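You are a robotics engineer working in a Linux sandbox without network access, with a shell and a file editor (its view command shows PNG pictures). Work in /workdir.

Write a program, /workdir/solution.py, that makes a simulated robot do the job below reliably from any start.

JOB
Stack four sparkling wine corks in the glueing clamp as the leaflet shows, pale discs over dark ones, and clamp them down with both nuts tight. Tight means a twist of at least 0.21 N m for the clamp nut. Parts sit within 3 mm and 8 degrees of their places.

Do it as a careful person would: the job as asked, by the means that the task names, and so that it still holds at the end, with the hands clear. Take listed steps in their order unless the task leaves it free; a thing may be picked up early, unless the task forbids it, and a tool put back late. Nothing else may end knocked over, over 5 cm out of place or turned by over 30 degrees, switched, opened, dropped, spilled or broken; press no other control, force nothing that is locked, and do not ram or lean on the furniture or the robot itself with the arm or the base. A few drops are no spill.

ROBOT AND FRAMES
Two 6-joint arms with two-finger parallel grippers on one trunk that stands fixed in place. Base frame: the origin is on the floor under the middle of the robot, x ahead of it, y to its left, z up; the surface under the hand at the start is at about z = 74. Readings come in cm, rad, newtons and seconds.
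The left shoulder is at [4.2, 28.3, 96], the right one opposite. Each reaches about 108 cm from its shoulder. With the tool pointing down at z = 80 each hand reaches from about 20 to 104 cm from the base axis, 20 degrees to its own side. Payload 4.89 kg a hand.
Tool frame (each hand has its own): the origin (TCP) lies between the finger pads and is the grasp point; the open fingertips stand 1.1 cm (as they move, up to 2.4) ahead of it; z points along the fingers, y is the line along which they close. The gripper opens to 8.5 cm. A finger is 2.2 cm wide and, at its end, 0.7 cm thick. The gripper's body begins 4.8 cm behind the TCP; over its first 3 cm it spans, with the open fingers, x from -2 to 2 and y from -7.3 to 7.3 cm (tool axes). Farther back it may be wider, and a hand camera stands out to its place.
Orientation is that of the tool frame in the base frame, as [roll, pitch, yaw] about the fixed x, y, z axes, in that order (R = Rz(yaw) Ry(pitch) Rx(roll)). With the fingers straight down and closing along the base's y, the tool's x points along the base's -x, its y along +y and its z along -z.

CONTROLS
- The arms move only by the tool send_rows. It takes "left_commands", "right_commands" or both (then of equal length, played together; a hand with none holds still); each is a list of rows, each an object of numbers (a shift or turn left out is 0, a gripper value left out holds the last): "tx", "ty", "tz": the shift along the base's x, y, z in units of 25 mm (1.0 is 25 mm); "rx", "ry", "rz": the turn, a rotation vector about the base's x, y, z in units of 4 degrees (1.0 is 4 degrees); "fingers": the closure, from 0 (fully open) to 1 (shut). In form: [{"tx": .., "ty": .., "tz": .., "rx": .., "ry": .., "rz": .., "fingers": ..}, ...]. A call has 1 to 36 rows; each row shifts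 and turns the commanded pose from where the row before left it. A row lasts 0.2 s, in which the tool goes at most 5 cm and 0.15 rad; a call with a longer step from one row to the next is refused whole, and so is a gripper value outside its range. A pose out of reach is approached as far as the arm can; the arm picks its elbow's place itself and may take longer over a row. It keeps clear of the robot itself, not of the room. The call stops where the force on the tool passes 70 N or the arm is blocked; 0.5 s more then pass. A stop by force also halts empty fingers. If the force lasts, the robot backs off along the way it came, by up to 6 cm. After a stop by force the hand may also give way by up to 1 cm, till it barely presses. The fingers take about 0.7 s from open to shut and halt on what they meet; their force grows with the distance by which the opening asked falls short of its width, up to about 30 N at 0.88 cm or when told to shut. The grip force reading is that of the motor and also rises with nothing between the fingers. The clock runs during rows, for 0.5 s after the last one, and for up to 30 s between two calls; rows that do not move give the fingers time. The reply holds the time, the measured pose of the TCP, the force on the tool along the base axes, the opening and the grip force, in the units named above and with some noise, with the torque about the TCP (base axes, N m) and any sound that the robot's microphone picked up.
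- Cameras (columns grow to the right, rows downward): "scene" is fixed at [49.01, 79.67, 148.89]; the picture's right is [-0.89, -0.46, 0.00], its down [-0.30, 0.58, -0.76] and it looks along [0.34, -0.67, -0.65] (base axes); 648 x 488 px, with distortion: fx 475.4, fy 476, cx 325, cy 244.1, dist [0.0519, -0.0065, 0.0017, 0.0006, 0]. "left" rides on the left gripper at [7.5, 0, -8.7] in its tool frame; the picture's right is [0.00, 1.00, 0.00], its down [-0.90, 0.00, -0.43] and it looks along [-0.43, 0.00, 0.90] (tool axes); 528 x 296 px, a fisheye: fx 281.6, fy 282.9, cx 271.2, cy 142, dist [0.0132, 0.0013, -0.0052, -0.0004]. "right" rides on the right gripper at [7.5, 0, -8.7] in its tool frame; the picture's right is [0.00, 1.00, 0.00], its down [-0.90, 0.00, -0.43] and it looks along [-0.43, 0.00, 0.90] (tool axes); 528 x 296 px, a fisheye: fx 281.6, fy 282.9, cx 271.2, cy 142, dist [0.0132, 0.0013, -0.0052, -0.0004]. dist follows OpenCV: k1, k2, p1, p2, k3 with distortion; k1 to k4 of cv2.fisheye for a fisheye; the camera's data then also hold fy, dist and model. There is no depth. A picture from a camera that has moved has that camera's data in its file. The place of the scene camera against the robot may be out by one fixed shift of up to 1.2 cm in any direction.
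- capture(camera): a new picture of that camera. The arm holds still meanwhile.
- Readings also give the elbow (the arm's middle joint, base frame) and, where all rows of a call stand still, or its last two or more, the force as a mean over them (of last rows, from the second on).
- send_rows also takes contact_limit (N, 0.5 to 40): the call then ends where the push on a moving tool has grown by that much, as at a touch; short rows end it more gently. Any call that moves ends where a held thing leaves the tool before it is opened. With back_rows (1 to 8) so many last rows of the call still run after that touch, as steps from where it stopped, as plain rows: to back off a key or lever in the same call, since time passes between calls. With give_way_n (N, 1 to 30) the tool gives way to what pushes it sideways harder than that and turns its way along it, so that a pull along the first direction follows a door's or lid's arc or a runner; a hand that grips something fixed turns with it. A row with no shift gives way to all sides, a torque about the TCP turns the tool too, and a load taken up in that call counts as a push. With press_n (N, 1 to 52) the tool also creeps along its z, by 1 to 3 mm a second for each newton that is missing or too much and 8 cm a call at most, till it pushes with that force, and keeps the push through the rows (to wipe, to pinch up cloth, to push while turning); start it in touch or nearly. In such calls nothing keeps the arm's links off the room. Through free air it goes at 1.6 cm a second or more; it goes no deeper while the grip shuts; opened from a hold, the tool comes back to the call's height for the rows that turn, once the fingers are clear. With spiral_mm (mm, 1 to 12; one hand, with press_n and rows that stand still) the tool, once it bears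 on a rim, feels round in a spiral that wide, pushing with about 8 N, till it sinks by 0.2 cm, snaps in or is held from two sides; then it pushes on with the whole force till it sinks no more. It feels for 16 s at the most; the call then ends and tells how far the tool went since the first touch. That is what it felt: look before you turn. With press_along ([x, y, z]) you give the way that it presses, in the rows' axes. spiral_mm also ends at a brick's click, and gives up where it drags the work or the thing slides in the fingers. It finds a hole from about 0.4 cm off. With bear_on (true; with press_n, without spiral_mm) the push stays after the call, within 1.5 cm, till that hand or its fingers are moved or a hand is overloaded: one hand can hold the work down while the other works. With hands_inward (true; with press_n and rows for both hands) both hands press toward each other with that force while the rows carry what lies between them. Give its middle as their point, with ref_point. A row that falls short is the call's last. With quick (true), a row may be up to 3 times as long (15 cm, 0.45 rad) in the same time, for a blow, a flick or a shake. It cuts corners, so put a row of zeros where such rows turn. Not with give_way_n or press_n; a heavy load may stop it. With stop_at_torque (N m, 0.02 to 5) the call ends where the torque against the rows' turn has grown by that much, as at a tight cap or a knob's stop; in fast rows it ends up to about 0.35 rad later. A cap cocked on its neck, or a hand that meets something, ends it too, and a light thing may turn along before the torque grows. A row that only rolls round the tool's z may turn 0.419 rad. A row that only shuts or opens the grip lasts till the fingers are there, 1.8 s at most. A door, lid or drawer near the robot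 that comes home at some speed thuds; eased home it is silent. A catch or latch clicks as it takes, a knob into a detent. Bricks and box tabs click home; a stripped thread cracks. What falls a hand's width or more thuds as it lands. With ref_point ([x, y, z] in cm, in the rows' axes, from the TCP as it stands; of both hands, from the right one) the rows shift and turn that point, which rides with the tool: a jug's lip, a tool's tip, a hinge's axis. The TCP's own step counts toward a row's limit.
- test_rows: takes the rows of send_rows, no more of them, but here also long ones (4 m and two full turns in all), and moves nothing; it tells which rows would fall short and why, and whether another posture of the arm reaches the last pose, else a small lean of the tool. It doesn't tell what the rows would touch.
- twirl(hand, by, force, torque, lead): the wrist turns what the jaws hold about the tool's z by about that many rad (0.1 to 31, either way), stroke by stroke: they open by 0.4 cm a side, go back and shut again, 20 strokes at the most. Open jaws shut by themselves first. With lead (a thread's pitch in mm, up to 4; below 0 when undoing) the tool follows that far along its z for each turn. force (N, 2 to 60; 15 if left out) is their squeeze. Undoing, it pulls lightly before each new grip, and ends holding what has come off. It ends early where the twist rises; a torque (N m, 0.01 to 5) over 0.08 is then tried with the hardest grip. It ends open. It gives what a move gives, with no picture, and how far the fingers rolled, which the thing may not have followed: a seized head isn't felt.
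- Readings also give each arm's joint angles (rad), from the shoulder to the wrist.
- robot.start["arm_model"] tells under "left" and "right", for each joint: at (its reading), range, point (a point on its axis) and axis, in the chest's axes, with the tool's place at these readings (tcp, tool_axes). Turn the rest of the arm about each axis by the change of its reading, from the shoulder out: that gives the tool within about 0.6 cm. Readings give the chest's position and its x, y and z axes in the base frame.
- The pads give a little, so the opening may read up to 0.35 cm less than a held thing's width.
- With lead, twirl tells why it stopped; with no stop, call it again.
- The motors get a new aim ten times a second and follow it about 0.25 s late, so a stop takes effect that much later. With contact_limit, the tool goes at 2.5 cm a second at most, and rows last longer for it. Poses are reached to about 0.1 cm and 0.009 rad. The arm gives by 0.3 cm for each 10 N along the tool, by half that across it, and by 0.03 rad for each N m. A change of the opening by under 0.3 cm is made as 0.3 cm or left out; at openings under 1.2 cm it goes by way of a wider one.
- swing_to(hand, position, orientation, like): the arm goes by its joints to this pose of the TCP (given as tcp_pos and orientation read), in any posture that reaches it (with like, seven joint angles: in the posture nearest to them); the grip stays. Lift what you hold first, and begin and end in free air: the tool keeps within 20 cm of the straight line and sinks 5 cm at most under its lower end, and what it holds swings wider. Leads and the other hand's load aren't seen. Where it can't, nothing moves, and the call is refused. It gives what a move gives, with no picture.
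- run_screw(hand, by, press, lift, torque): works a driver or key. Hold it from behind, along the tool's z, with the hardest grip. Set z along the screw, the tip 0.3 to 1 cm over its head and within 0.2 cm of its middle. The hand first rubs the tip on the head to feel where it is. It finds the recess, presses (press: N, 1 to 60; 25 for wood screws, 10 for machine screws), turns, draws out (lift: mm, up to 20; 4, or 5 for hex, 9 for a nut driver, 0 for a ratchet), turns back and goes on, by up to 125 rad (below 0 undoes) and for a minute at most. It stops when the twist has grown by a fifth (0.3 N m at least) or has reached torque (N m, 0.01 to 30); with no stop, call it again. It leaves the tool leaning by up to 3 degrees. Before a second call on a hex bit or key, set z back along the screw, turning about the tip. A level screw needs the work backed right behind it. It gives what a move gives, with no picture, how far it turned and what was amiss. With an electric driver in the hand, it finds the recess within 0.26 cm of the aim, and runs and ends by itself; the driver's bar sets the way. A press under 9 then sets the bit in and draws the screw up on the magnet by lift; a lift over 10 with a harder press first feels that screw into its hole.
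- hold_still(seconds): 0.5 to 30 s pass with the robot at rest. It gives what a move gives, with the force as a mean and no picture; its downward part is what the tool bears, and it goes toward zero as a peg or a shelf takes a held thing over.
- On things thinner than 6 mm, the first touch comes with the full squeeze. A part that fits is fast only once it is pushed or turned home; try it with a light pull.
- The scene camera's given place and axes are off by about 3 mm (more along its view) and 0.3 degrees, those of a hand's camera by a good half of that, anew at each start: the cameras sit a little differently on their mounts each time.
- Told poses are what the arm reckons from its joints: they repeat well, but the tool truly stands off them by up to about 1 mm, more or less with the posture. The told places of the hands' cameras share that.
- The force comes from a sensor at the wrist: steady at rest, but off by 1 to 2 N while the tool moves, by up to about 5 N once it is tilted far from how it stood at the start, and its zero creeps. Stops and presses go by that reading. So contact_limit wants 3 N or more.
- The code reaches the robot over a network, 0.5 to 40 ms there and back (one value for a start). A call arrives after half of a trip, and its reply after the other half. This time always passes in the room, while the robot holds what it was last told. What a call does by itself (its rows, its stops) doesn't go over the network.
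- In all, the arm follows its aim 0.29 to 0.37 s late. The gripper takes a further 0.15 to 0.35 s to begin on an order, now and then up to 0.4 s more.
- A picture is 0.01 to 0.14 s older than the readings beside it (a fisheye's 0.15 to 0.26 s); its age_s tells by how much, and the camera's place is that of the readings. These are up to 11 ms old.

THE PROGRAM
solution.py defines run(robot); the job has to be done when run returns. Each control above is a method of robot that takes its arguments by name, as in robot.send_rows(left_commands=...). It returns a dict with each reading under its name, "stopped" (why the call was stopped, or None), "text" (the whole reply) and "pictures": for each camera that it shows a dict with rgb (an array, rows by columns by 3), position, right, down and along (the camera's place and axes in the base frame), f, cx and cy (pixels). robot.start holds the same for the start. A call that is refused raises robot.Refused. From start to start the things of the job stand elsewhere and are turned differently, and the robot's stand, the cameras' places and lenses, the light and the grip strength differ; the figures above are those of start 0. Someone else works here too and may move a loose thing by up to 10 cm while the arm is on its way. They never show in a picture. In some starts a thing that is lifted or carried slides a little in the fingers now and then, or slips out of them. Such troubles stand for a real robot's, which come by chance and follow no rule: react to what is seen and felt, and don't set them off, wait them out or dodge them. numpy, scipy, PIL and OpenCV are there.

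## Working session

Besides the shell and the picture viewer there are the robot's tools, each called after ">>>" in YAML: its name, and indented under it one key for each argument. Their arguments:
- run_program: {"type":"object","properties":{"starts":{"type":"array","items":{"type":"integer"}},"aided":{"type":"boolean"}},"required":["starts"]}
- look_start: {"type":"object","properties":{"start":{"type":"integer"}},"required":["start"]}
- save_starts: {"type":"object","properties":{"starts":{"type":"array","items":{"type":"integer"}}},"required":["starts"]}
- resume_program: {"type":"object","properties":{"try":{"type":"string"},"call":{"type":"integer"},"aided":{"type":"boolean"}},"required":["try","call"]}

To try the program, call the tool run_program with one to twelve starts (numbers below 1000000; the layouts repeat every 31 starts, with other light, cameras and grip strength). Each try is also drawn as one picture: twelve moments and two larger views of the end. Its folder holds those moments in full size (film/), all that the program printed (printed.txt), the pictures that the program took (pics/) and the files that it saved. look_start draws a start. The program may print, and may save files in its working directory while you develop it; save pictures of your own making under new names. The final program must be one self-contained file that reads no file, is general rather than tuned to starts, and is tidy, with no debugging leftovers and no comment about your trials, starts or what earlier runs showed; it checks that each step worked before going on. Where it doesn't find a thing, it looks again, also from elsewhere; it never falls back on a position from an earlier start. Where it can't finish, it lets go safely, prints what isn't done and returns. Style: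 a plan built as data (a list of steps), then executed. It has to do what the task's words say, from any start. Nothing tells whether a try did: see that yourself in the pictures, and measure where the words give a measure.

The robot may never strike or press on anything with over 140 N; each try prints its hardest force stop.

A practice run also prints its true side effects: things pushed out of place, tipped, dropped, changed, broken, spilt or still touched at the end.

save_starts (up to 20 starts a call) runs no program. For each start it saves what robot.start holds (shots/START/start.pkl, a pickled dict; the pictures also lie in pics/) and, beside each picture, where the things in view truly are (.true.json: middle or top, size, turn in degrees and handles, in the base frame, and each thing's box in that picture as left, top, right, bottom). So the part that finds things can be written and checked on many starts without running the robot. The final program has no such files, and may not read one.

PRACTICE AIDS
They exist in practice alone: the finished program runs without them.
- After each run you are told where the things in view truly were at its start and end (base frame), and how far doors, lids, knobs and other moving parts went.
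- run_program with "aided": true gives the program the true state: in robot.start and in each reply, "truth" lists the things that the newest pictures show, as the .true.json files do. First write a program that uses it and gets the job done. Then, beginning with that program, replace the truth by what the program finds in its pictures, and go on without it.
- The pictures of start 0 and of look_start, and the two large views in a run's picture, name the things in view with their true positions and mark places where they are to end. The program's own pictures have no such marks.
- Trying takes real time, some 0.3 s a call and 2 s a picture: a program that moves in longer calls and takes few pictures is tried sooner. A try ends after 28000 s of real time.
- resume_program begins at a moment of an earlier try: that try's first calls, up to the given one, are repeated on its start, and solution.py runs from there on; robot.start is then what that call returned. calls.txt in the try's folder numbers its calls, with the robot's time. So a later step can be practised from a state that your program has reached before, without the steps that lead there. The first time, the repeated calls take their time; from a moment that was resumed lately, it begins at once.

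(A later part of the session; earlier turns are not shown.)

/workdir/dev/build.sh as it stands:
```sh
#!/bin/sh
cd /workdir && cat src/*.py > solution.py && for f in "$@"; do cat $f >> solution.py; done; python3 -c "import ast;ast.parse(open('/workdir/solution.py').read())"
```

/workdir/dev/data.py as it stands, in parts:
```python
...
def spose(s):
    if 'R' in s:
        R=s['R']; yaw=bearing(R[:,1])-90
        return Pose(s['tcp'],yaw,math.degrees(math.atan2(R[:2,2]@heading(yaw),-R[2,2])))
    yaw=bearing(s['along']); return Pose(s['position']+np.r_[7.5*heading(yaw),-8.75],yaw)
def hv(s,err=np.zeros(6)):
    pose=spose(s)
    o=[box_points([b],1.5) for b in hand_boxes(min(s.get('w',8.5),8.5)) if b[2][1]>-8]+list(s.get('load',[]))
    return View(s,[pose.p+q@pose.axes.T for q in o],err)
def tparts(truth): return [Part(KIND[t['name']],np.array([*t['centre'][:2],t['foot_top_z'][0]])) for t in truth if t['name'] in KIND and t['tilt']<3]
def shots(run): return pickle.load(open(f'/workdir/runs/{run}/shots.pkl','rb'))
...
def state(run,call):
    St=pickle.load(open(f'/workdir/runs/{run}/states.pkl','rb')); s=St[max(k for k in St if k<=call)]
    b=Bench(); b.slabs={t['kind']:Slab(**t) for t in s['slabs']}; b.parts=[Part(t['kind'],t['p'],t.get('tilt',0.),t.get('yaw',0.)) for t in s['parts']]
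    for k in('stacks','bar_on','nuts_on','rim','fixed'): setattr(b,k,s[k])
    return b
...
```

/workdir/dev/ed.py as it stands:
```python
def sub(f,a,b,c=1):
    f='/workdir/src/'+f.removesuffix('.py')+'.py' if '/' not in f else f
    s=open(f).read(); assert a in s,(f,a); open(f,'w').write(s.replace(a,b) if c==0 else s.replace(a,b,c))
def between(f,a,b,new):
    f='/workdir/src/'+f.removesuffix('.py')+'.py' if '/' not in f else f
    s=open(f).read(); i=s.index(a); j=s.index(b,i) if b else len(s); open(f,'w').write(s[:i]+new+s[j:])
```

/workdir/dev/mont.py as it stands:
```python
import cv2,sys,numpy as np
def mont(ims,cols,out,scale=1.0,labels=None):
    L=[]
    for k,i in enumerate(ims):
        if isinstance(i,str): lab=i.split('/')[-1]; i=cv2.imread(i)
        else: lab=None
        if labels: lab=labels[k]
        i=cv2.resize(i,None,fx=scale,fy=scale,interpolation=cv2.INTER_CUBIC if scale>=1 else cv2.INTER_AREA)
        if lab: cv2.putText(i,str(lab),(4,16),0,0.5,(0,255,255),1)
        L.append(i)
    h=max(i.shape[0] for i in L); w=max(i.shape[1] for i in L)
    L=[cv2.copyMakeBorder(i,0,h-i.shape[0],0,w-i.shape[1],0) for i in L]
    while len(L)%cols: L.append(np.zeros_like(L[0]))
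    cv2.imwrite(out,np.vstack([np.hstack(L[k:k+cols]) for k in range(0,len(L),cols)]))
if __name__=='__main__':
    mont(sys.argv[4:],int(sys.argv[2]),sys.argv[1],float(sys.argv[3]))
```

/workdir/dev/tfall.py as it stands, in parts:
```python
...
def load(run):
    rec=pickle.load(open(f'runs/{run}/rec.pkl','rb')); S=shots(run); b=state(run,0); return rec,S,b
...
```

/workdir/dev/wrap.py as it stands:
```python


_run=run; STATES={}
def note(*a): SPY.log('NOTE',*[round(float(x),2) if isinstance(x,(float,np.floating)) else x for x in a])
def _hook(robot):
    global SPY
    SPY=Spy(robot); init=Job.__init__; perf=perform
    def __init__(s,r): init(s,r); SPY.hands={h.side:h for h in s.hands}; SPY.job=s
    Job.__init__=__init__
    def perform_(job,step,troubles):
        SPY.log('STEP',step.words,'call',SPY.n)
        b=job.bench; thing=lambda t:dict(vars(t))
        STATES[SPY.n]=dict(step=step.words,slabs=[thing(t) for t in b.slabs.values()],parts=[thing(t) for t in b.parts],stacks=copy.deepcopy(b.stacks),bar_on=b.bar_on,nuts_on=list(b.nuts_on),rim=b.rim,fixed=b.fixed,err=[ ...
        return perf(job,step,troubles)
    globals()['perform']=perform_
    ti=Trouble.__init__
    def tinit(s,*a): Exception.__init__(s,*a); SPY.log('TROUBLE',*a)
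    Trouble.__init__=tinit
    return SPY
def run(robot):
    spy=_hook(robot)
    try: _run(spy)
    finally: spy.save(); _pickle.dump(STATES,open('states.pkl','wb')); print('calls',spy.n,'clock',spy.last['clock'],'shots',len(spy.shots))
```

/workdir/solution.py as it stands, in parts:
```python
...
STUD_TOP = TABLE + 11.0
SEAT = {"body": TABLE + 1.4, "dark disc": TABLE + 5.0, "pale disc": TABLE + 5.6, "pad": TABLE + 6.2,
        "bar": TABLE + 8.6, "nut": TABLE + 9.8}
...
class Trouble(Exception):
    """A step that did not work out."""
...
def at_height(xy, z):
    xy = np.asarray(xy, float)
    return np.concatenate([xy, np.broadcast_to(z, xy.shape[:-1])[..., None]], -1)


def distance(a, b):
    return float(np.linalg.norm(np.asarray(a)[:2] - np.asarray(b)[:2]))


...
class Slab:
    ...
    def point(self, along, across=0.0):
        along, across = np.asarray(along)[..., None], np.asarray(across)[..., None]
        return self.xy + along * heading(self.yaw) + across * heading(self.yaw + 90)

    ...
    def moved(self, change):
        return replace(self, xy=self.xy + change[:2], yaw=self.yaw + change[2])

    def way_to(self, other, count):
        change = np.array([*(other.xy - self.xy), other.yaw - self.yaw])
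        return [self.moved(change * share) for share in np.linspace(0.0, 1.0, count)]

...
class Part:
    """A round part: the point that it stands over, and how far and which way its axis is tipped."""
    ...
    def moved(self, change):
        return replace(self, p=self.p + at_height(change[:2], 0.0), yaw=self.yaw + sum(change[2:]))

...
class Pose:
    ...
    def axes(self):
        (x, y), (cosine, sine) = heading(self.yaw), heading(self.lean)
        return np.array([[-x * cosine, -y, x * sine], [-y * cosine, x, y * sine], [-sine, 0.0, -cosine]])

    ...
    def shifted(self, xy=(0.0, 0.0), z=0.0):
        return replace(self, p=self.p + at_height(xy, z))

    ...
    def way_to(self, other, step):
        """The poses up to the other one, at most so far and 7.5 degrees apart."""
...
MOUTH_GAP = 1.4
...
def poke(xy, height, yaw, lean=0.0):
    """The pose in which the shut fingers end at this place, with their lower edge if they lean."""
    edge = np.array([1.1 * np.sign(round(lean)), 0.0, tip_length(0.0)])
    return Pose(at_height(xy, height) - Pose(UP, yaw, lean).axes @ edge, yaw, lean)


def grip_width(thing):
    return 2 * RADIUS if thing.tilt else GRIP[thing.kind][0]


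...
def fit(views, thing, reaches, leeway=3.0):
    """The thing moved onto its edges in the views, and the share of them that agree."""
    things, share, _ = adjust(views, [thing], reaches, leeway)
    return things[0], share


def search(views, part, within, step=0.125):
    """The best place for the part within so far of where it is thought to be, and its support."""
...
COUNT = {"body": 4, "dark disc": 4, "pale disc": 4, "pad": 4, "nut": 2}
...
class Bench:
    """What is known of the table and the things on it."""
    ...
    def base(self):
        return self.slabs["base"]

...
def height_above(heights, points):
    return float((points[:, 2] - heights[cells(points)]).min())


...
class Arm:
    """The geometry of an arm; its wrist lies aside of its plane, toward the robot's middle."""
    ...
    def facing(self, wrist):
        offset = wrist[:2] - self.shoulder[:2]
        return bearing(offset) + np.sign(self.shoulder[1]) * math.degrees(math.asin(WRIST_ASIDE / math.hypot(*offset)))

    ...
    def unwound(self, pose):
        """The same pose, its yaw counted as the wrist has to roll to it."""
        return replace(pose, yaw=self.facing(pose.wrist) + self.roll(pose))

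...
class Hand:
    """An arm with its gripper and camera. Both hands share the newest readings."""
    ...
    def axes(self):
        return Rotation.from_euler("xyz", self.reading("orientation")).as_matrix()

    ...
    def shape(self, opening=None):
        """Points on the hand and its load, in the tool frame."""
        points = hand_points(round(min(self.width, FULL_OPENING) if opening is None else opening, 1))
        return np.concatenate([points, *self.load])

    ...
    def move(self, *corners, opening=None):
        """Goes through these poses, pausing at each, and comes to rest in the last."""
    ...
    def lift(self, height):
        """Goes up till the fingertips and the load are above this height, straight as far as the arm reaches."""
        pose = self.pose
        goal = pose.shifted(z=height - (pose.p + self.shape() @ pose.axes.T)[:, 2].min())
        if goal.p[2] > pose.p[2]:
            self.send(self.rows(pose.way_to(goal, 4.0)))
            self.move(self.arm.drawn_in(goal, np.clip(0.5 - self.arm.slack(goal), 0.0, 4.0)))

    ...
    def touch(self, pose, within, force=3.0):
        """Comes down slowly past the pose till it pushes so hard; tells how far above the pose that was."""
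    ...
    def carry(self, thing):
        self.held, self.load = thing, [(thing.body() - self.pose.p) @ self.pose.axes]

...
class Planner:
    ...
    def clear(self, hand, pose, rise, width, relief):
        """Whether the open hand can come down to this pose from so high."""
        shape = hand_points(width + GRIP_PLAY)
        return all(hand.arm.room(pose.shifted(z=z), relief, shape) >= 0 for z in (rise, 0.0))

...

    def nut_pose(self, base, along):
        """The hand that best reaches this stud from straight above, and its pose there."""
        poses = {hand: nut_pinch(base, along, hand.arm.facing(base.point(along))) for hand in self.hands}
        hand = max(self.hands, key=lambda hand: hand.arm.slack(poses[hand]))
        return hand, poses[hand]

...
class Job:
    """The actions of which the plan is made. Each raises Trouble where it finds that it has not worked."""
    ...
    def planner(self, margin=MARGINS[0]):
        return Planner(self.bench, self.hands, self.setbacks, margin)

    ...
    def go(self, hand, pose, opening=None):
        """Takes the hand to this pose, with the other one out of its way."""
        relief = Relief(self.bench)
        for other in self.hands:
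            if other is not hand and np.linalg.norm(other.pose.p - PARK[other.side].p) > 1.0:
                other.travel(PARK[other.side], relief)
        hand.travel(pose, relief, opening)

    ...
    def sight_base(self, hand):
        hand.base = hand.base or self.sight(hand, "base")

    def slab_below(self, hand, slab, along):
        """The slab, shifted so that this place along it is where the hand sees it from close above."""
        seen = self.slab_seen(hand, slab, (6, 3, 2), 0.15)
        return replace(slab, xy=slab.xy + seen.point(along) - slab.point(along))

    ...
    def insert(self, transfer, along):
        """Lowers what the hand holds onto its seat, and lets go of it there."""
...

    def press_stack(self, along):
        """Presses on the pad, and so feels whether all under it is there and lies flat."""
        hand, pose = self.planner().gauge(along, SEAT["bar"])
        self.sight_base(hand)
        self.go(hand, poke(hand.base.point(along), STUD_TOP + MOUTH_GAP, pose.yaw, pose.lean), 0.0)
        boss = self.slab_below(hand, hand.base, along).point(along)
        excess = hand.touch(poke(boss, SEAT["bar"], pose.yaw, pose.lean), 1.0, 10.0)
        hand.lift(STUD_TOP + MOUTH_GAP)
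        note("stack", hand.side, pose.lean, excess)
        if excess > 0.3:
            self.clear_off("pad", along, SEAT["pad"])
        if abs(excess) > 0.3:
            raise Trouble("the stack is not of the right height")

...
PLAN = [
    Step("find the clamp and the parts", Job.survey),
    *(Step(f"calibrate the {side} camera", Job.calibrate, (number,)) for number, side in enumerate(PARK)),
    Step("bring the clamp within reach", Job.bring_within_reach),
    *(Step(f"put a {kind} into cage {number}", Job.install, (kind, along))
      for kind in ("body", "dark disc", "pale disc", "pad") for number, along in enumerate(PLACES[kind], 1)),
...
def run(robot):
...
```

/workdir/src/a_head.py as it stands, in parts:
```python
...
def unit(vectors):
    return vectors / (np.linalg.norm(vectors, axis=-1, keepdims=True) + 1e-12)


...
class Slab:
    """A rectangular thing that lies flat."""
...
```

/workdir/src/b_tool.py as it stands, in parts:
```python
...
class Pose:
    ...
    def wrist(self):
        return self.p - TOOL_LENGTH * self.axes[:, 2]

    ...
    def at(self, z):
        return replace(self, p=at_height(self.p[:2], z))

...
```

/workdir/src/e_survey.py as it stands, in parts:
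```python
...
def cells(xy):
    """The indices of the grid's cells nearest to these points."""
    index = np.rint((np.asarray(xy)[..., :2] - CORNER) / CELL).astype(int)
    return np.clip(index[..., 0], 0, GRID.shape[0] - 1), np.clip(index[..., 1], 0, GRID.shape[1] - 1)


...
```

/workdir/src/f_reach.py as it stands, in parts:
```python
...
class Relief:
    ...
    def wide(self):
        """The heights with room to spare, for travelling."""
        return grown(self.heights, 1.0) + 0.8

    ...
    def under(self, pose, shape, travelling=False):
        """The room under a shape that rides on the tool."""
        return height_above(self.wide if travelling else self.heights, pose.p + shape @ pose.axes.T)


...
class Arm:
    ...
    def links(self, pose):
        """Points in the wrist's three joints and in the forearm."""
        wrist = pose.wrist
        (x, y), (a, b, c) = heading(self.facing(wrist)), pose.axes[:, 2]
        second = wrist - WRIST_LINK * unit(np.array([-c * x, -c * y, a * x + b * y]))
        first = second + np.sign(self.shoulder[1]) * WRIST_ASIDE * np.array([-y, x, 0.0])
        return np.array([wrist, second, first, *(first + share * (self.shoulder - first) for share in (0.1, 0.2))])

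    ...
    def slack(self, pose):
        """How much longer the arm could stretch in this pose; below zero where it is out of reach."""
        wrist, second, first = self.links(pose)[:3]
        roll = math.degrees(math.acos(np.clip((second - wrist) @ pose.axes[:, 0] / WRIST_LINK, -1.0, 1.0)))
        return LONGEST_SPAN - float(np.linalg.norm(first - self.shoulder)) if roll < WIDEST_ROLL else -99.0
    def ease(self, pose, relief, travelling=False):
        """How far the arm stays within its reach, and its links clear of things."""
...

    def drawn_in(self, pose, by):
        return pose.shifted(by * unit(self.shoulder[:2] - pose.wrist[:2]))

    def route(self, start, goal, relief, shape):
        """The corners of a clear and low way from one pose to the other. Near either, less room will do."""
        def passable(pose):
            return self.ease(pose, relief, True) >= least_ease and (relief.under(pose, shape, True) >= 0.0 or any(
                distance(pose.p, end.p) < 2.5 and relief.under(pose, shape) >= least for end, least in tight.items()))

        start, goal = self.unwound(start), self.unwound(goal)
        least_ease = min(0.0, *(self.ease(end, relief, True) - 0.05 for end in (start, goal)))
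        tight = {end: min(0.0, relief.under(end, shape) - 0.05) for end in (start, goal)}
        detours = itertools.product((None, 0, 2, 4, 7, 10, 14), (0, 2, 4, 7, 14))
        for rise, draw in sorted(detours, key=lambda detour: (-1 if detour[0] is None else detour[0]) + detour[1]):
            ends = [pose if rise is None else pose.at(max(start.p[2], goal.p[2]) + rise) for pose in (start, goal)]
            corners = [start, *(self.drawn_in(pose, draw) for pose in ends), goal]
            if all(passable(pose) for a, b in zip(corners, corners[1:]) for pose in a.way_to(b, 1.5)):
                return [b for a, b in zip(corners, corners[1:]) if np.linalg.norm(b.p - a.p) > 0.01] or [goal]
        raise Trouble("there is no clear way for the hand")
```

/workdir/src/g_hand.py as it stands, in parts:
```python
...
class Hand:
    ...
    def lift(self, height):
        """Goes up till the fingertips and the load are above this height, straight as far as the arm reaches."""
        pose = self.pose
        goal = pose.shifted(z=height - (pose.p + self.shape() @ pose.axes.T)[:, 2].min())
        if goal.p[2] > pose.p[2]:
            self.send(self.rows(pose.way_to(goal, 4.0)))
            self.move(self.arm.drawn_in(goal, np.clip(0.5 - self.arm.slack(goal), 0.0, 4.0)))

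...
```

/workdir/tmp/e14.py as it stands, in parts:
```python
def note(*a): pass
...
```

```bash
cd /workdir && cat > tmp/p2.py <<'E'
import sys; sys.path.insert(0,'dev')
from ed import *
sub('h_plan','''    def nut_pose(self, base, along):''','''    def probe(self, along):
        """A hand and a pose in which its shut fingers come down on the pad of this cage."""
        xy = self.bench.base.point(along)
        for lean, hand in itertools.product((0, 10, 20), self.hands):
            pose = poke(xy, SEAT["bar"], hand.arm.facing(xy), lean)
            if self.clear(hand, pose, STUD_TOP + MOUTH_GAP - SEAT["bar"], 0.0, self.relief(along)):
                return hand, pose
        raise Trouble("the clamp is out of reach")

    def nut_pose(self, base, along):''')
between('i_job','    def press_stack(','        note("stack"','''    def press_stack(self, along):
        """Presses on the pad, and so feels whether all under it is there and lies flat."""
        hand, pose = self.planner().probe(along)
        self.sight_base(hand)
        self.go(hand, pose.shifted(z=STUD_TOP + MOUTH_GAP - SEAT["bar"]), 0.0)
        boss = self.slab_below(hand, hand.base, along).point(along)
        excess = hand.touch(poke(boss, SEAT["bar"], pose.yaw, pose.lean), 1.0, 10.0)
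        hand.lift(STUD_TOP + MOUTH_GAP)
''')
E
python3 tmp/p2.py && sh dev/build.sh && cat > dev/tfit.py <<'E'
"""close looks at upright parts: error against truth, and share"""
import sys; sys.path.insert(0,'/workdir/dev')
from data import *
import collections
from multiprocessing import Pool
def one(run):
    out=[]
    for i,s in enumerate(shots(run)):
        if 'part_below' not in s['name'] or not s['truth']: continue
        v=hv(s,s['err']); pose=spose(s)
        T=[p for p in tparts(s['truth']) if p.foot<76.5]
        if not T: continue
        p=min(T,key=lambda t:distance(t.xy,pose.p))
        if distance(p.xy,pose.p)>2.2: continue
        p=Part(p.kind,at_height(p.xy,round(p.foot*5)/5))
        seen,su=search([v],p.moved(np.array([.06,-.2])),1.25); f,sh=fit([v],seen,(3,2))
        out.append((run,i,p.kind,su,sh,distance(f.xy,p.xy)))
    return out
if __name__=='__main__':
    R=[r for o in Pool(6).map(one,sys.argv[1:]) for r in o]
    for k in COUNT:
        a=np.array([r[3:] for r in R if r[2]==k])
        if len(a): print(k,len(a),'sure',np.percentile(a[:,0],[0,5,50]),'share',np.percentile(a[:,1],[0,5,50]),'err',np.percentile(a[:,2],[50,95,100]))
    for r in sorted(R,key=lambda r:r[4])[:5]: print(r)
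E
python3 dev/tfit.py $(cd runs; ls -d 025* 027*); cat tmp/src_ctx7a/*.py > solution.py; python3 dev/tfit.py $(cd runs; ls -d 025* 027*); sh dev/build.sh; nproc
```

```text
body 98 sure [0.67 0.7  0.76] share [0.7  0.82 0.93] err [0.09 0.18 0.27]
dark disc 97 sure [0.72 0.73 0.79] share [0.67 0.69 0.78] err [0.08 0.19 0.22]
pale disc 93 sure [0.86 0.87 0.9 ] share [0.71 0.74 0.81] err [0.1  0.19 0.21]
pad 79 sure [0.49 0.58 0.71] share [0.49 0.61 0.77] err [0.1  0.19 0.24]
('027_start57', 73, 'pad', 0.5626146730128598, np.float64(0.4891304347826087), 0.09159411343358453)
('027_start55', 226, 'pad', 0.5931937970476122, np.float64(0.5108695652173914), 0.026144364355779364)
('027_start50', 55, 'pad', 0.5950523874668476, np.float64(0.5494505494505495), 0.17984261196156)
('025_start0', 43, 'pad', 0.5891631429523105, np.float64(0.5760869565217391), 0.04128259437835841)
('027_start40', 59, 'pad', 0.5853699621208082, np.float64(0.6086956521739131), 0.14386486437439483)
body 98 sure [0.67 0.7  0.76] share [0.7  0.82 0.93] err [0.09 0.18 0.27]
dark disc 97 sure [0.72 0.73 0.79] share [0.13 0.7  0.8 ] err [0.08 0.19 0.22]
pale disc 93 sure [0.86 0.87 0.9 ] share [0.71 0.74 0.81] err [0.1  0.19 0.21]
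pad 79 sure [0.49 0.58 0.71] share [0.3  0.58 0.79] err [0.1  0.19 0.24]
('027_start55', 83, 'dark disc', 0.7691097228743647, np.float64(0.12857142857142856), 0.06795499478640124)
('025_start10', 52, 'pad', 0.7207150790078495, np.float64(0.3), 0.0665237215094795)
('027_start57', 73, 'pad', 0.5626146730128598, np.float64(0.5), 0.11469000803816376)
('027_start50', 55, 'pad', 0.5950523874668476, np.float64(0.5494505494505495), 0.1804994374449119)
('025_start0', 43, 'pad', 0.5891631429523105, np.float64(0.5760869565217391), 0.04272150588421102)
2
```

```bash
cd /workdir && ls tmp/bench*.pkl | tr '\n' ' '; ls runs/*/states.pkl | sed 's/runs.//; s/.states.pkl//' | tr '\n' ' '; cat dev/tsurvey.py
```

```text
tmp/bench0.pkl tmp/bench1.pkl tmp/bench10.pkl tmp/bench11.pkl tmp/bench12.pkl tmp/bench13.pkl tmp/bench14.pkl tmp/bench15.pkl tmp/bench16.pkl tmp/bench19.pkl tmp/bench2.pkl tmp/bench21.pkl tmp/bench23.pkl tmp/bench24.pkl tmp/bench26.pkl tmp/bench27.pkl tmp/bench28.pkl tmp/bench29.pkl tmp/bench3.pkl tmp/bench30.pkl tmp/bench4.pkl tmp/bench5.pkl tmp/bench6.pkl tmp/bench7.pkl tmp/bench8.pkl tmp/bench9.pkl 020_start13 020_start14 020_start15 020_start16 020_start19 020_start2 020_start23 020_start26 020_start27 020_start29 020_start7 020_start8 022_start17 022_start18 022_start20 022_start22 022_start25 022_start3 023_start17 023_start18 023_start20 023_start25 023_start4 023_start5 024_start17 024_start18 024_start20 024_start23 024_start29 024_start8 025_start0 025_start1 025_start10 025_start11 025_start12 025_start2 025_start3 025_start4 025_start5 025_start6 025_start7 025_start9 027_start40 027_start44 027_start45 027_start46 027_start47 027_start48 027_start50 027_start52 027_start53 027_start55 027_start56 027_start57 import sys; sys.path.insert(0,'dev')
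from data import *
from multiprocessing import Pool
import os
def truths(run,S):
    T=[]; n=int(run.split('start')[1])%31
    L=[t for s in S[:7] for t in s.get('truth') or []]
    for f in glob.glob(f'shots/{n}/pics/*.true.json') if int(run.split('start')[1])<31 else []:
        j=json.load(open(f)); L+=j if isinstance(j,list) else j.get('things',[])
    for t in L:
        if t['name'] in KIND and 'centre' in t and all(distance(t['centre'],q.xy)>1 for q in T): T+=tparts([t])
    return T
def one(run):
    S=shots(run)[:7]
    if len(S)<7 or any('survey' not in s['name'] for s in S): return None
    V=[hv(s) for s in S]; b=Bench(); t0=time.time(); b.survey(V); dt=time.time()-t0; T=truths(run,S); got=b.parts
    out=f'{run:12} {dt:.0f}s '; stats={}
    for kind in COUNT:
        C=[(m,p) for m,p in b.likely if p.kind==kind]; mine=[t for t in T if t.kind==kind]
        best=[max([m for m,p in C if distance(p.xy,t.xy)<.8],default=0) for t in mine]
        known=T+(got if len(mine)<COUNT[kind] else [])
        false=[m for m,p in C if at_home(p) and all(distance(p.xy,t.xy)>2.5 for t in T+got)]
        g=sorted(max([m for m,p in C if distance(p.xy,t.xy)<.3],default=0) for t in got if t.kind==kind)
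        out+=f"{kind[:4]} {len(mine)} {min(best+g,default=0):.2f}/{max(false,default=0):.2f}({len(false)}) "
    miss=[(t.kind,t.xy) for t in T if not any(p.kind==t.kind and distance(p.xy,t.xy)<.8 for p in got)]
    b.parts=got
    return out+(f'MISS {miss}' if miss else '')+(f'LACK {b.missing()}' if b.missing() else '')
if __name__=='__main__':
    runs=sys.argv[1:] or sorted(r[5:] for r in glob.glob('runs/0[2-9]*') if os.path.exists(r+'/shots.pkl'))
    with Pool(2) as P:
        for r in P.imap(one,runs):
            if r: print(r,flush=True)
```

```bash
cd /workdir && cat > dev/dry.py <<'E'
"""kinematic dry run of the whole PLAN on the benches of earlier runs (no pictures, perfect arms)"""
import sys; sys.path.insert(0,'/workdir/dev')
from data import *
import solution as so, os
from multiprocessing import Pool
so.note=lambda *a:None
class Robot:
    class Refused(Exception): pass
    def __init__(s,n):
        s.start=pickle.load(open(f'/workdir/shots/{n}/start.pkl','rb')); s.r={k:v for k,v in s.start.items() if k.startswith(('left_','right_'))}; s.rows=0
    def send_rows(s,**k):
        for h in('left','right'):
            for row in k.get(h+'_commands',[]):
                s.rows+=1
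                d=np.array([row.get(a,0) for a in('tx','ty','tz')])*2.5; w=np.array([row.get(a,0) for a in('rx','ry','rz')])*4
                assert np.linalg.norm(d)<=5 and np.linalg.norm(w)<=8.59,(d,w)
                s.r[h+'_tcp_pos']=np.array(s.r[h+'_tcp_pos'])+d
                s.r[h+'_orientation']=(Rotation.from_rotvec(w,degrees=True)*Rotation.from_euler('xyz',s.r[h+'_orientation'])).as_euler('xyz')
                if 'fingers' in row: s.r[h+'_grip_width']=8.5*(1-row['fingers'])
        return dict(s.r,stopped=None)
    def twirl(s,**k): return dict(s.r,stopped='torque asked for')
def one(run):
    n=int(run.split('start')[1])%31; R=Robot(n); St=pickle.load(open(f'/workdir/runs/{run}/states.pkl','rb')); k=sorted(St)[1]
    real=state(run,k); stats=dict(routes=0,tight=[],first=True); out=[]
    def bsurvey(s,views):
        if stats['first']: s.__dict__.update(real.__dict__); stats['first']=False
    def hold(s,thing,pick): R.r[s.side+'_grip_width']=s.readings[s.side+'_grip_width']=grip_width(thing); s.carry(thing); s.offset=0.
    so.Bench.survey=bsurvey; so.Hand.look=lambda s,past=():None; so.Hand.hold=hold
    so.Job.slab_seen=lambda s,h,slab,*a:slab; so.Job.part_below=staticmethod(lambda h,p:p)
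    so.search=lambda v,p,*a:(p,1.); so.adjust=lambda v,t,*a:(t,1.,np.zeros(6))
    so.Job.gap_under_nut=lambda s,a,f=GAP:(f(s,a),0.)[1]
    def touch(s,pose,within,force=3.): s.move(pose.shifted(z=within)); return 0.
    so.Hand.touch=touch
    def route(s,start,goal,relief,shape):
        r=ROUTE(s,start,goal,relief,shape); stats['routes']+=1; c=[s.unwound(start)]+r
        m=min(height_above(relief.heights,p.p+shape@p.axes.T) for a,b in zip(c,c[1:]) for p in a.way_to(b,.5))
        if m<-.05: out.append(f'  TOUCH {m:.1f} {cur[0]}')
        return r
    so.Arm.route=route
    job=Job(R); cur=['']; t0=time.time()
    for step in PLAN:
        cur[0]=step.words
        try: step.action(job,*step.arguments)
        except Trouble as e: out.append(f'  TROUBLE {step.words}: {e}'); break
    return '\n'.join([f"{run} L{n} rows {R.rows} routes {stats['routes']} {time.time()-t0:.0f}s"]+out)
ROUTE=so.Arm.route; GAP=so.Job.gap_under_nut
if __name__=='__main__':
    runs={}
    for r in sorted(glob.glob('/workdir/runs/*/states.pkl')):
        r=r.split('/')[-2]
        if r[:3] not in('022','023','026') and len(pickle.load(open(f'/workdir/runs/{r}/states.pkl','rb')))>2: runs[int(r.split('start')[1])%31]=r
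    todo=[runs[int(a)] for a in sys.argv[1:]] or [runs[k] for k in sorted(runs)]
    with Pool(2) as P:
        for r in P.imap(one,todo): print(r,flush=True)
E
time python3 dev/dry.py 26 24
```

```text
027_start57 L26 rows 2066 routes 88 14s
027_start55 L24 rows 1539 routes 67 16s
  TROUBLE put a pale disc into cage 4: there is no clear way for the hand
real	0m16.500s
user	0m30.033s
sys	0m0.180s
```

```bash
cd /workdir && cat > tmp/p3.py <<'E'
import sys; sys.path.insert(0,'dev')
from ed import *
sub('/workdir/dev/dry.py','''        r=ROUTE(s,start,goal,relief,shape); stats''','''        try: r=ROUTE(s,start,goal,relief,shape)
        except Trouble:
            for e in(start,goal):
                pts=e.p+shape@e.axes.T; k=(pts[:,2]-relief.wide[cells(pts)]).argmin()
                out.append(f'   {e.p} y{e.yaw:.0f} l{e.lean:.0f} slack {s.slack(e):.1f} links {height_above(relief.widest,s.links(e)):.1f} wide {relief.under(e,shape,True):.1f} tight {relief.under(e,shape):.1f} at {pts[k]} tool {shape[k]}')
            pickle.dump((s,start,goal,relief,shape),open(f'/workdir/tmp/route{n}.pkl','wb')); raise
        stats''')
E
python3 tmp/p3.py; time python3 dev/dry.py
```

```text
025_start0 L0 rows 1944 routes 85 14s
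025_start1 L1 rows 2000 routes 90 16s
025_start2 L2 rows 1477 routes 67 18s
   [ 69.49 -30.5   83.58] y-0 l10 slack 30.6 links 23.7 wide 4.5 tight 6.1 at [ 68.81 -32.    81.1 ] tool [ 1.1  -1.5   2.33]
   [85.85  6.9  84.38] y77 l10 slack 0.0 links 16.9 wide -0.3 tight 0.9 at [87.89  5.73 81.9 ] tool [ 1.1  -2.25  2.33]
  TROUBLE put a pale disc into cage 4: there is no clear way for the hand
025_start3 L3 rows 2101 routes 90 15s
025_start4 L4 rows 2108 routes 90 15s
025_start5 L5 rows 2044 routes 90 16s
025_start6 L6 rows 1022 routes 44 7s
   [ 74.65 -32.74  83.58] y-30 l10 slack 25.0 links 23.9 wide 4.5 tight 6.1 at [ 72.94 -34.35  81.1 ] tool [ 1.1  -2.25  2.33]
   [83.1   9.86 84.38] y85 l10 slack 0.4 links 16.1 wide -0.3 tight 1.2 at [85.27  8.97 81.9 ] tool [ 1.1  -2.25  2.33]
  TROUBLE put a pale disc into cage 2: there is no clear way for the hand
025_start7 L7 rows 2219 routes 100 30s
024_start8 L8 rows 2032 routes 90 15s
027_start40 L9 rows 2132 routes 102 25s
025_start10 L10 rows 2298 routes 105 19s
025_start11 L11 rows 2008 routes 88 13s
025_start12 L12 rows 2052 routes 90 15s
027_start44 L13 rows 2092 routes 90 18s
027_start45 L14 rows 1805 routes 79 12s
027_start46 L15 rows 2046 routes 88 15s
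027_start47 L16 rows 1120 routes 55 17s
   [ 81.12 -30.25  83.43] y-100 l0 slack 14.7 links 25.0 wide 4.5 tight 6.1 at [ 78.97 -29.5   81.1 ] tool [ 0.37 -2.25  2.33]
   [86.73 -1.55 84.23] y-100 l0 slack 0.3 links 17.1 wide -0.3 tight 1.2 at [84.32 -2.24 81.9 ] tool [-1.1  -2.25  2.33]
  TROUBLE put a dark disc into cage 4: there is no clear way for the hand
027_start48 L17 rows 743 routes 36 6s
   [ 76.5  -32.54  83.58] y-20 l10 slack 23.5 links 23.2 wide 4.5 tight 5.4 at [ 75.35 -33.71  81.1 ] tool [ 1.1  -1.5   2.33]
   [87.79  0.33 84.38] y88 l10 slack 0.6 links 16.9 wide -0.3 tight 0.9 at [90.02 -0.41 81.9 ] tool [ 1.1  -2.25  2.33]
  TROUBLE put a dark disc into cage 3: there is no clear way for the hand
024_start18 L18 rows 2048 routes 90 17s
  TOUCH -24.6 find the clamp and the parts
027_start50 L19 rows 2451 routes 109 23s
024_start20 L20 rows 2071 routes 88 15s
027_start52 L21 rows 2297 routes 102 23s
027_start53 L22 rows 1974 routes 86 14s
024_start23 L23 rows 2004 routes 94 37s
027_start55 L24 rows 1539 routes 67 19s
   [ 66.75 -30.75  83.43] y80 l0 slack 28.9 links 25.3 wide 4.5 tight 6.1 at [ 68.42 -29.93  81.1 ] tool [-1.1  -1.5   2.33]
   [86.72 -0.93 84.23] y81 l0 slack 0.0 links 17.1 wide -0.3 tight 0.5 at [89.12 -0.19 81.9 ] tool [-1.1  -2.25  2.33]
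  TROUBLE put a pale disc into cage 4: there is no clear way for the hand
027_start56 L25 rows 2525 routes 111 32s
027_start57 L26 rows 2066 routes 88 16s
020_start27 L27 rows 1318 routes 63 16s
   [ 71.86 -30.88  83.58] y0 l10 slack 28.3 links 23.7 wide 4.5 tight 6.1 at [ 71.18 -33.12  81.1 ] tool [ 1.1  -2.25  2.33]
   [87.82  1.64 84.38] y87 l10 slack 0.1 links 16.9 wide -0.3 tight 0.9 at [90.04  0.87 81.9 ] tool [ 1.1  -2.25  2.33]
  TROUBLE put a pale disc into cage 3: there is no clear way for the hand
024_start29 L29 rows 2020 routes 99 29s
real	4m32.054s
user	7m53.953s
sys	0m0.630s
```

```bash
cd /workdir && cat > tmp/t4.py <<'E'
import sys; sys.path.insert(0,'dev')
from data import *
for n in (16,2):
    s,start,goal,relief,shape=pickle.load(open(f'tmp/route{n}.pkl','rb'))
    start,goal=s.unwound(start),s.unwound(goal)
    print(start.yaw,goal.yaw,s.shoulder)
    for rise,draw in itertools.product((2,4,7,10),(0,2,4,7)):
        ends=[p.at(max(start.p[2],goal.p[2])+rise) for p in(start,goal)]
        c=[start,*(s.drawn_in(p,draw) for p in ends),goal]
        P=[p for a,b in zip(c,c[1:]) for p in a.way_to(b,1.5)]
        e=[s.ease(p,relief,True) for p in P]; w=[(relief.under(p,shape,True),distance(p.p,goal.p),relief.under(p,shape)) for p in P]
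        print(rise,draw,'ease %.1f at %d/%d'%(min(e),np.argmin(e),len(P)),[tuple(np.round(x,1).tolist()) for x in w if x[0]<0][:5])
E
python3 tmp/t4.py; python3 -c "
import pickle
s=pickle.load(open('/workdir/shots/19/start.pkl','rb')); print(s['left_tcp_pos'],s['right_tcp_pos'])"
```

```text
-100.0 -100.13571291300562 [  6.   -42.    96.01]
2 0 ease 0.6 at 21/24 [(-1.5, 7.3, 8.9), (-2.2, 5.8, -0.7), (-2.2, 4.4, 5.7), (-2.2, 2.9, -0.7), (-1.5, 1.5, 2.5)]
2 2 ease -29.6 at 2/25 [(-2.2, 7.2, 2.8), (-2.2, 5.8, -1.4), (-2.2, 4.4, -1.4), (-2.2, 3.1, -1.4), (-0.3, 0.0, 1.2)]
2 4 ease -31.0 at 3/26 [(-2.2, 7.6, 2.8), (-2.2, 6.3, -0.4), (-2.2, 5.1, -0.4), (-2.2, 4.0, 2.5), (-2.9, 2.7, 1.8)]
2 7 ease -32.8 at 4/30 [(-3.0, 4.2, 1.7), (-3.4, 2.8, 1.3), (-0.3, 0.0, 1.2)]
4 0 ease 0.2 at 23/27 [(-0.2, 5.8, 1.3), (-0.2, 4.4, 7.7), (-0.2, 2.9, 1.3), (-0.3, 0.0, 1.2)]
4 2 ease -27.6 at 3/27 [(-0.2, 7.2, 4.8), (-0.2, 5.8, 0.6), (-0.2, 4.4, 0.6), (-0.2, 3.1, 0.6), (-0.3, 0.0, 1.2)]
4 4 ease -29.5 at 2/28 [(-0.2, 7.6, 4.8), (-0.2, 6.3, 1.6), (-0.2, 5.1, 1.6), (-0.2, 4.0, 4.5), (-1.2, 3.0, 3.5)]
4 7 ease -31.5 at 4/31 [(-1.5, 4.7, 3.2), (-2.2, 3.5, 2.5), (-0.3, 0.0, 1.2)]
7 0 ease -0.4 at 25/31 [(-0.3, 0.0, 1.2)]
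7 2 ease -24.6 at 5/31 [(-0.3, 0.0, 1.2)]
7 4 ease -28.5 at 2/31 [(-0.3, 0.0, 1.2)]
7 7 ease -30.1 at 1/33 [(-0.2, 4.0, 4.5), (-1.2, 3.0, 3.5), (-0.3, 0.0, 1.2)]
10 0 ease -1.2 at 27/35 [(-0.3, 0.0, 1.2)]
10 2 ease -21.6 at 7/35 [(-0.3, 0.0, 1.2)]
10 4 ease -27.0 at 3/35 [(-0.3, 0.0, 1.2)]
10 7 ease -28.8 at 2/37 [(-0.3, 0.0, 1.2)]
-5.329070518200751e-15 76.98444355048059 [  6.01 -42.    96.  ]
2 0 ease 0.3 at 31/34 [(-1.5, 7.6, 9.2), (-1.8, 6.3, -0.7), (-2.1, 5.0, -0.7), (-2.2, 3.8, -0.7), (-2.2, 2.5, -0.7)]
2 2 ease -33.4 at 0/34 [(-1.8, 6.9, 8.9), (-2.1, 5.6, -1.1), (-2.2, 4.3, -1.4), (-2.2, 3.1, -0.9), (-0.4, 2.0, 2.6)]
2 4 ease -34.0 at 1/36 [(-1.8, 7.4, 9.0), (-2.1, 6.2, -0.0), (-2.2, 5.1, -0.3), (-2.2, 4.0, -0.4), (-2.9, 2.7, 1.9)]
2 7 ease -35.1 at 2/40 [(-2.5, 5.6, 2.5), (-3.0, 4.2, -1.2), (-3.4, 2.8, 1.4), (-0.3, 0.0, 0.9)]
4 0 ease -0.0 at 33/37 [(-0.1, 5.0, 1.3), (-0.2, 3.8, 1.3), (-0.2, 2.5, 1.3), (-0.3, 0.0, 0.9)]
4 2 ease -31.9 at 1/36 [(-0.1, 5.6, 0.9), (-0.2, 4.3, 0.6), (-0.2, 3.1, 1.1), (-0.3, 0.0, 0.9)]
4 4 ease -33.4 at 0/38 [(-0.1, 6.2, 2.0), (-0.2, 5.1, 1.7), (-0.2, 4.0, 1.6), (-1.2, 3.0, 3.6), (-0.4, 2.0, 2.6)]
4 7 ease -34.3 at 2/41 [(-1.5, 4.7, 0.3), (-2.2, 3.5, 0.4), (-2.9, 2.3, 1.9), (-0.3, 0.0, 0.9)]
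7 0 ease -0.6 at 35/41 [(-0.3, 0.0, 0.9)]
7 2 ease -31.7 at 1/40 [(-0.3, 0.0, 0.9)]
7 4 ease -33.0 at 0/41 [(-0.3, 0.0, 0.9)]
7 7 ease -33.3 at 1/43 [(-0.2, 4.0, 1.6), (-1.2, 3.0, 3.6), (-0.4, 2.0, 2.6), (-0.3, 0.0, 0.9)]
10 0 ease -1.4 at 37/45 [(-0.3, 0.0, 0.9)]
10 2 ease -30.3 at 2/44 [(-0.3, 0.0, 0.9)]
10 4 ease -31.6 at 1/45 [(-0.3, 0.0, 0.9)]
10 7 ease -33.1 at 0/47 [(-0.9, 2.3, 3.9), (-0.3, 0.0, 0.9)]
[52.06, 20.85, 108.02] [63.47, -29.99, 99.67]
```

```bash
cd /workdir && cat > tmp/p4.py <<'E'
import sys; sys.path.insert(0,'dev')
from ed import *
sub('f_reach','''    def drawn_in(self, pose, by):
        return pose.shifted(by * unit(self.shoulder[:2] - pose.wrist[:2]))
''','''    def drawn_in(self, pose, slack):
        """The pose, taken toward the shoulder if it has less slack than this."""
        by = np.clip(slack - self.slack(pose), 0.0, slack + 4.0)
        return pose.shifted(by * unit(self.shoulder[:2] - pose.wrist[:2]))
''')
sub('f_reach','''        detours = itertools.product((None, 0, 2, 4, 7, 10, 14), (0, 2, 4, 7, 14))
        for rise, draw in sorted(detours, key=lambda detour: (-1 if detour[0] is None else detour[0]) + detour[1]):
''','''        detours = itertools.product((None, 0, 2, 4.5, 7, 10, 14), (-0.4, 2, 4, 7, 14))
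        for rise, slack in sorted(detours, key=lambda detour: (-1 if detour[0] is None else detour[0]) + detour[1]):
''')
sub('f_reach','self.drawn_in(pose, draw)','self.drawn_in(pose, slack)')
sub('g_hand','self.arm.drawn_in(goal, np.clip(0.5 - self.arm.slack(goal), 0.0, 4.0))','self.arm.drawn_in(goal, 0.5)')
sub('/workdir/dev/dry.py',"out.append(f'  TOUCH {m:.1f} {cur[0]}')","out.append(f'  TOUCH {m:.1f} {cur[0]} {start} {goal}')")
E
python3 tmp/p4.py; sh dev/build.sh; time python3 dev/dry.py 19 2 6 16 17 24 27
```

```text
027_start50 L19 rows 2459 routes 109 29s
025_start2 L2 rows 2341 routes 104 37s
025_start6 L6 rows 2089 routes 90 17s
027_start47 L16 rows 2355 routes 105 31s
027_start48 L17 rows 2002 routes 88 18s
027_start55 L24 rows 2485 routes 109 28s
020_start27 L27 rows 2295 routes 105 26s
real	1m36.355s
user	2m17.179s
sys	0m0.360s
```

```bash
cd /workdir && python3 dev/dry.py 18; python3 -c "
import pickle
for n in range(31):
    s=pickle.load(open(f'/workdir/shots/{n}/start.pkl','rb')); print(n,s['left_tcp_pos'],s['right_tcp_pos'],s['right_orientation'])"
```

```text
024_start18 L18 rows 2037 routes 90 16s
  TOUCH -24.6 find the clamp and the parts Pose(p=array([ 60.71, -43.27, 106.33]), yaw=np.float64(-0.033956549408426184), lean=-1.6917452190891106e-19) Pose(p=array([ 38., -27., 102.]), yaw=0.0, lean=0.0)
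0 [51.4, 22.39, 106.92] [65.76, -26.72, 105.65] [3.142, 0.0, -3.142]
1 [55.93, 19.81, 101.22] [55.35, -21.86, 101.56] [-3.142, 0.0, 3.141]
2 [62.5, 23.4, 107.43] [57.52, -32.08, 108.84] [-3.141, 0.0, -3.141]
3 [56.26, 22.98, 105.29] [58.44, -32.09, 106.44] [-3.142, 0.0, 3.141]
4 [54.15, 14.46, 107.83] [63.88, -30.15, 110.86] [3.138, 0.005, 3.136]
5 [62.45, 22.1, 108.26] [50.04, -25.24, 108.13] [-3.141, 0.0, 3.141]
6 [52.94, 18.35, 109.12] [56.31, -30.29, 111.19] [-3.141, 0.0, -3.14]
7 [53.46, 16.9, 104.64] [55.33, -29.27, 103.36] [3.141, -0.002, -3.141]
8 [53.37, 17.06, 107.82] [51.43, -22.16, 103.69] [3.141, 0.0, 3.141]
9 [52.89, 18.57, 102.11] [67.09, -27.28, 100.03] [-3.142, 0.0, 3.141]
10 [70.43, 25.41, 99.34] [60.54, -41.5, 104.75] [-3.141, 0.002, -3.142]
11 [53.07, 17.95, 101.04] [68.95, -26.36, 104.55] [3.142, -0.002, -3.141]
12 [63.3, 12.74, 102.26] [53.83, -29.87, 98.89] [3.14, -0.002, 3.14]
13 [53.41, 17.04, 104.29] [64.8, -33.61, 103.84] [-3.142, 0.0, 3.141]
14 [53.46, 16.92, 105.62] [55.82, -29.75, 107.03] [-3.14, 0.0, 3.14]
15 [60.64, 23.54, 107.05] [62.2, -22.32, 110.43] [3.142, 0.002, 3.141]
16 [66.83, 17.73, 102.48] [53.08, -31.27, 99.54] [-3.141, 0.0, 3.141]
17 [58.48, 24.93, 107.0] [51.68, -29.74, 108.59] [3.142, 0.0, 3.142]
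18 [54.14, 14.57, 101.79] [60.71, -43.27, 106.33] [-3.142, 0.0, 3.141]
19 [52.06, 20.85, 108.02] [63.47, -29.99, 99.67] [3.142, 0.0, 3.142]
20 [58.95, 21.7, 106.17] [65.03, -30.52, 105.29] [3.141, 0.0, -3.141]
21 [53.16, 17.89, 98.58] [58.2, -30.61, 98.38] [3.142, 0.0, 3.142]
22 [59.03, 26.09, 101.01] [62.06, -18.82, 101.57] [-3.14, 0.0, -3.14]
23 [69.13, 24.07, 99.71] [51.22, -33.32, 107.31] [-3.141, 0.001, -3.14]
24 [54.51, 12.97, 102.99] [61.64, -35.03, 103.95] [3.141, 0.0, 3.142]
25 [64.73, 13.31, 98.59] [52.9, -34.65, 99.97] [3.141, 0.0, -3.141]
26 [51.54, 22.03, 110.03] [53.75, -29.61, 111.42] [3.141, 0.0, 3.142]
27 [68.14, 23.92, 104.63] [58.58, -33.47, 106.75] [-3.141, 0.0, 3.141]
28 [62.43, 22.52, 100.98] [62.38, -28.95, 106.29] [3.141, 0.0, -3.141]
29 [59.08, 20.55, 101.66] [57.04, -23.05, 105.45] [-3.141, 0.0, 3.142]
30 [64.98, 20.51, 102.36] [50.24, -33.29, 104.79] [-3.141, -0.002, -3.141]
```

```bash
cd /workdir && cat > tmp/p5.py <<'E'
import sys; sys.path.insert(0,'dev')
from ed import *
between('f_reach','    def route(self',None,'''    def route(self, start, goal, relief, shape):
        """The corners of a clear and low way from one pose to the other. Near either, less room will do."""
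        def passable(pose, near):
            return self.ease(pose, relief, True) >= least_ease and (relief.under(pose, shape, True) >= 0.0 or any(
                distance(pose.p, end.p) < near and relief.under(pose, shape) >= least for end, least in tight.items()))

        start, goal = self.unwound(start), self.unwound(goal)
        least_ease = min(0.0, *(self.ease(end, relief, True) - 0.05 for end in (start, goal)))
        tight = {end: min(0.0, relief.under(end, shape) - 0.05) for end in (start, goal)}
        detours = sorted(itertools.product((-1, 0, 2, 4.5, 7, 10, 14), (-0.4, 2, 4, 7, 14)), key=sum)
        for near, (rise, slack) in itertools.product((2.5, 15.0), detours):
            ends = [pose if rise < 0 else pose.at(max(start.p[2], goal.p[2]) + rise) for pose in (start, goal)]
            legs = list(itertools.pairwise([start, *(self.drawn_in(pose, slack) for pose in ends), goal]))
            if all(passable(pose, near) for a, b in legs for pose in a.way_to(b, 1.5)):
                return [b for a, b in legs if np.linalg.norm(b.p - a.p) > 0.01] or [goal]
        raise Trouble("there is no clear way for the hand")
''')
E
python3 tmp/p5.py; sh dev/build.sh; python3 --version; (python3 dev/dry.py > tmp/dry.txt 2>&1 &) ; grep -n "#80[0-3] " runs/027_start55/log.txt | cut -c1-150; sed -n '798,806p' runs/027_start55/calls.txt | cut -c1-150
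```

```text
Python 3.13.15
996:  #800 t1670.5 r grip<release<insert<install 1r  [87.94, 8.99, 83.65] y89.0 l34.2 F[0.9, 0.1, -1.6] g0.0 w2.6
997:  #801 t1671.7 r move<rise<insert<install 3r  [87.91, 9.16, 85.63] y89.0 l34.5 F[1.3, 0.0, -1.3] g0.0 w2.6
998:  #802 t1672.9 r move<rise<insert<install 3r  [87.89, 9.04, 86.03] y89.0 l33.8 F[0.2, 0.3, -1.6] g0.1 w2.6
1000:  #803 t1679.8 r move<travel<go<take 31r  [95.69, -21.14, 83.65] y-100.0 l-19.9 F[1.0, -0.6, -1.7] g0.1 w2.6
798 1651.7 s send_rows
799 1668.9 s send_rows
800 1670.5 s send_rows
801 1671.7 s send_rows
802 1672.9 s send_rows
803 1679.8 s send_rows
804 1679.8 s capture
805 1683.5 s send_rows
806 1684.7 s send_rows
```

```bash
cd /workdir && python3 - <<'E'
import sys; sys.path.insert(0,'dev')
from ed import *
sub('f_reach','''            legs = list(itertools.pairwise([start, *(self.drawn_in(pose, slack) for pose in ends), goal]))
''','''            corners = [start, *(self.drawn_in(pose, slack) for pose in ends), goal]
            legs = list(zip(corners, corners[1:]))
''')
E
cat > dev/mkresume.py <<'E'
"""mkresume.py RUN CALL 'python body using job' -> tmp/resume.py (append after spy, wrap)"""
import sys,pickle,zlib,base64
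run,call=sys.argv[1],int(sys.argv[2])
St=pickle.load(open(f'/workdir/runs/{run}/states.pkl','rb')); s=St[max(k for k in St if k<=call)]
for t in s['slabs']+s['parts']:
    for k in ('axis','middle'): t.pop(k,None)
blob=base64.b64encode(zlib.compress(pickle.dumps(s))).decode()
body='\n'.join('    '+l for l in sys.argv[3].split('\n'))
open('/workdir/tmp/resume.py','w').write(f'''
import zlib as _z, base64 as _b
def _run(robot):
    s=_pickle.loads(_z.decompress(_b.b64decode("{blob}")))
    job=Job(robot); b=job.bench; troubles=(Trouble,robot.Refused)
    b.slabs={{t['kind']:Slab(**t) for t in s['slabs']}}; b.parts=[Part(**t) for t in s['parts']]
    for k in('stacks','bar_on','nuts_on','rim','fixed'): setattr(b,k,s[k])
    for h,e in zip(job.hands,s['err']): h.mount_error=e
    rest=PLAN[[p.words for p in PLAN].index(s['step']):]
    def truth(*names): print([(t['name'][:5],t['centre'],t['tilt']) for t in SPY.truth if any(n in t['name'] for n in names)])
{body}
''')
print(s['step'])
E
python3 dev/mkresume.py 027_start55 802 "for along in (8.4,2.8,2.8):
    try: job.press_stack(along)
    except Trouble as e: print(e); job.let_go()
    job.hands[0].look(); truth('pad')" && sh dev/build.sh dev/spy.py dev/wrap.py tmp/resume.py
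```

```text
put a pad into cage 3
```

>>> resume_program:
  try: "027_start55"
  call: 802
  aided: true

```text
start 55: the program ran to its end; ended at 1741 s after 41 calls; force stops 0; side effects: none; picture: runs/028_start55/film.png
truly, at the start (base frame, cm): clamp base middle [94.3, 8.4, 79.5], turned -75.0 degrees; cork body middle [89.1, 42.5, 76.2], turned -122.0 degrees; dark cork disc middle [80.5, -19.1, 76.1], turned -119.0 degrees; pale cork disc middle [74.9, -16.0, 76.1], turned -119.0 degrees; press pad middle [95.7, -20.5, 75.2], turned 47.0 degrees; cork body middle [92.9, 48.6, 76.2], turned -122.0 degrees; dark cork disc middle [77.8, -24.0, 76.1], turned -119.0 degrees; pale cork disc middle [72.2, -20.9, 76.1], turned -119.0 degrees; press pad middle [92.0, -43.7, 75.2], turned 107.0 degrees; cork body middle [83.3, 46.1, 76.2], turned -122.0 degrees; dark cork disc middle [75.1, -28.9, 76.1], turned -119.0 degrees; pale cork disc middle [69.5, -25.8, 76.1], turned -119.0 degrees; press pad middle [82.4, 0.2, 75.2], turned -175.0 degrees; cork body middle [87.1, 52.2, 76.2], turned -122.0 degrees; dark cork disc middle [72.4, -33.8, 76.1], turned -119.0 degrees; pale cork disc middle [66.8, -30.7, 76.1], turned -119.0 degrees
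truly, at the end (base frame, cm): clamp base middle [87.8, 6.9, 79.5], turned -92.0 degrees; cork body middle [87.7, 4.1, 77.2], turned -93.0 degrees; dark cork disc middle [87.8, 4.1, 79.3], turned -56.0 degrees; pale cork disc middle [88.1, 15.3, 79.9], turned -110.0 degrees; press pad middle [95.7, -20.5, 75.2], turned 47.0 degrees; cork body middle [87.9, 9.7, 77.2], turned -125.0 degrees; dark cork disc middle [88.1, 15.3, 79.3], turned 9.0 degrees; pale cork disc middle [87.9, 9.7, 79.9], turned -135.0 degrees; press pad middle [74.2, 16.0, 75.2], turned -76.0 degrees; cork body middle [87.6, -1.5, 77.2], turned -127.0 degrees; dark cork disc middle [87.6, -1.5, 79.3], turned 155.0 degrees; pale cork disc middle [87.8, 4.1, 79.9], turned -117.0 degrees; press pad middle [88.1, 15.3, 81.4], turned -177.0 degrees; cork body middle [88.1, 15.3, 77.2], turned -124.0 degrees; pale cork disc middle [87.6, -1.4, 79.9], turned 1.0 degrees; press pad middle [90.9, -12.5, 75.2], turned -71.0 degrees
[('press', [95.7, -20.5, 75.2], 0), ('press', [88.0, 10.1, 81.9], 27), ('press', [88.1, 15.3, 81.4], 0)]
a part has fallen onto the clamp
[('press', [95.7, -20.5, 75.2], 0), ('press', [74.2, 16.0, 75.2], 0), ('press', [88.1, 15.3, 81.4], 0)]
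the stack is not of the right height
[('press', [95.7, -20.5, 75.2], 0), ('press', [74.2, 16.0, 75.2], 0), ('press', [88.1, 15.3, 81.4], 0)]
calls 41 clock 1740.9 shots 8
```

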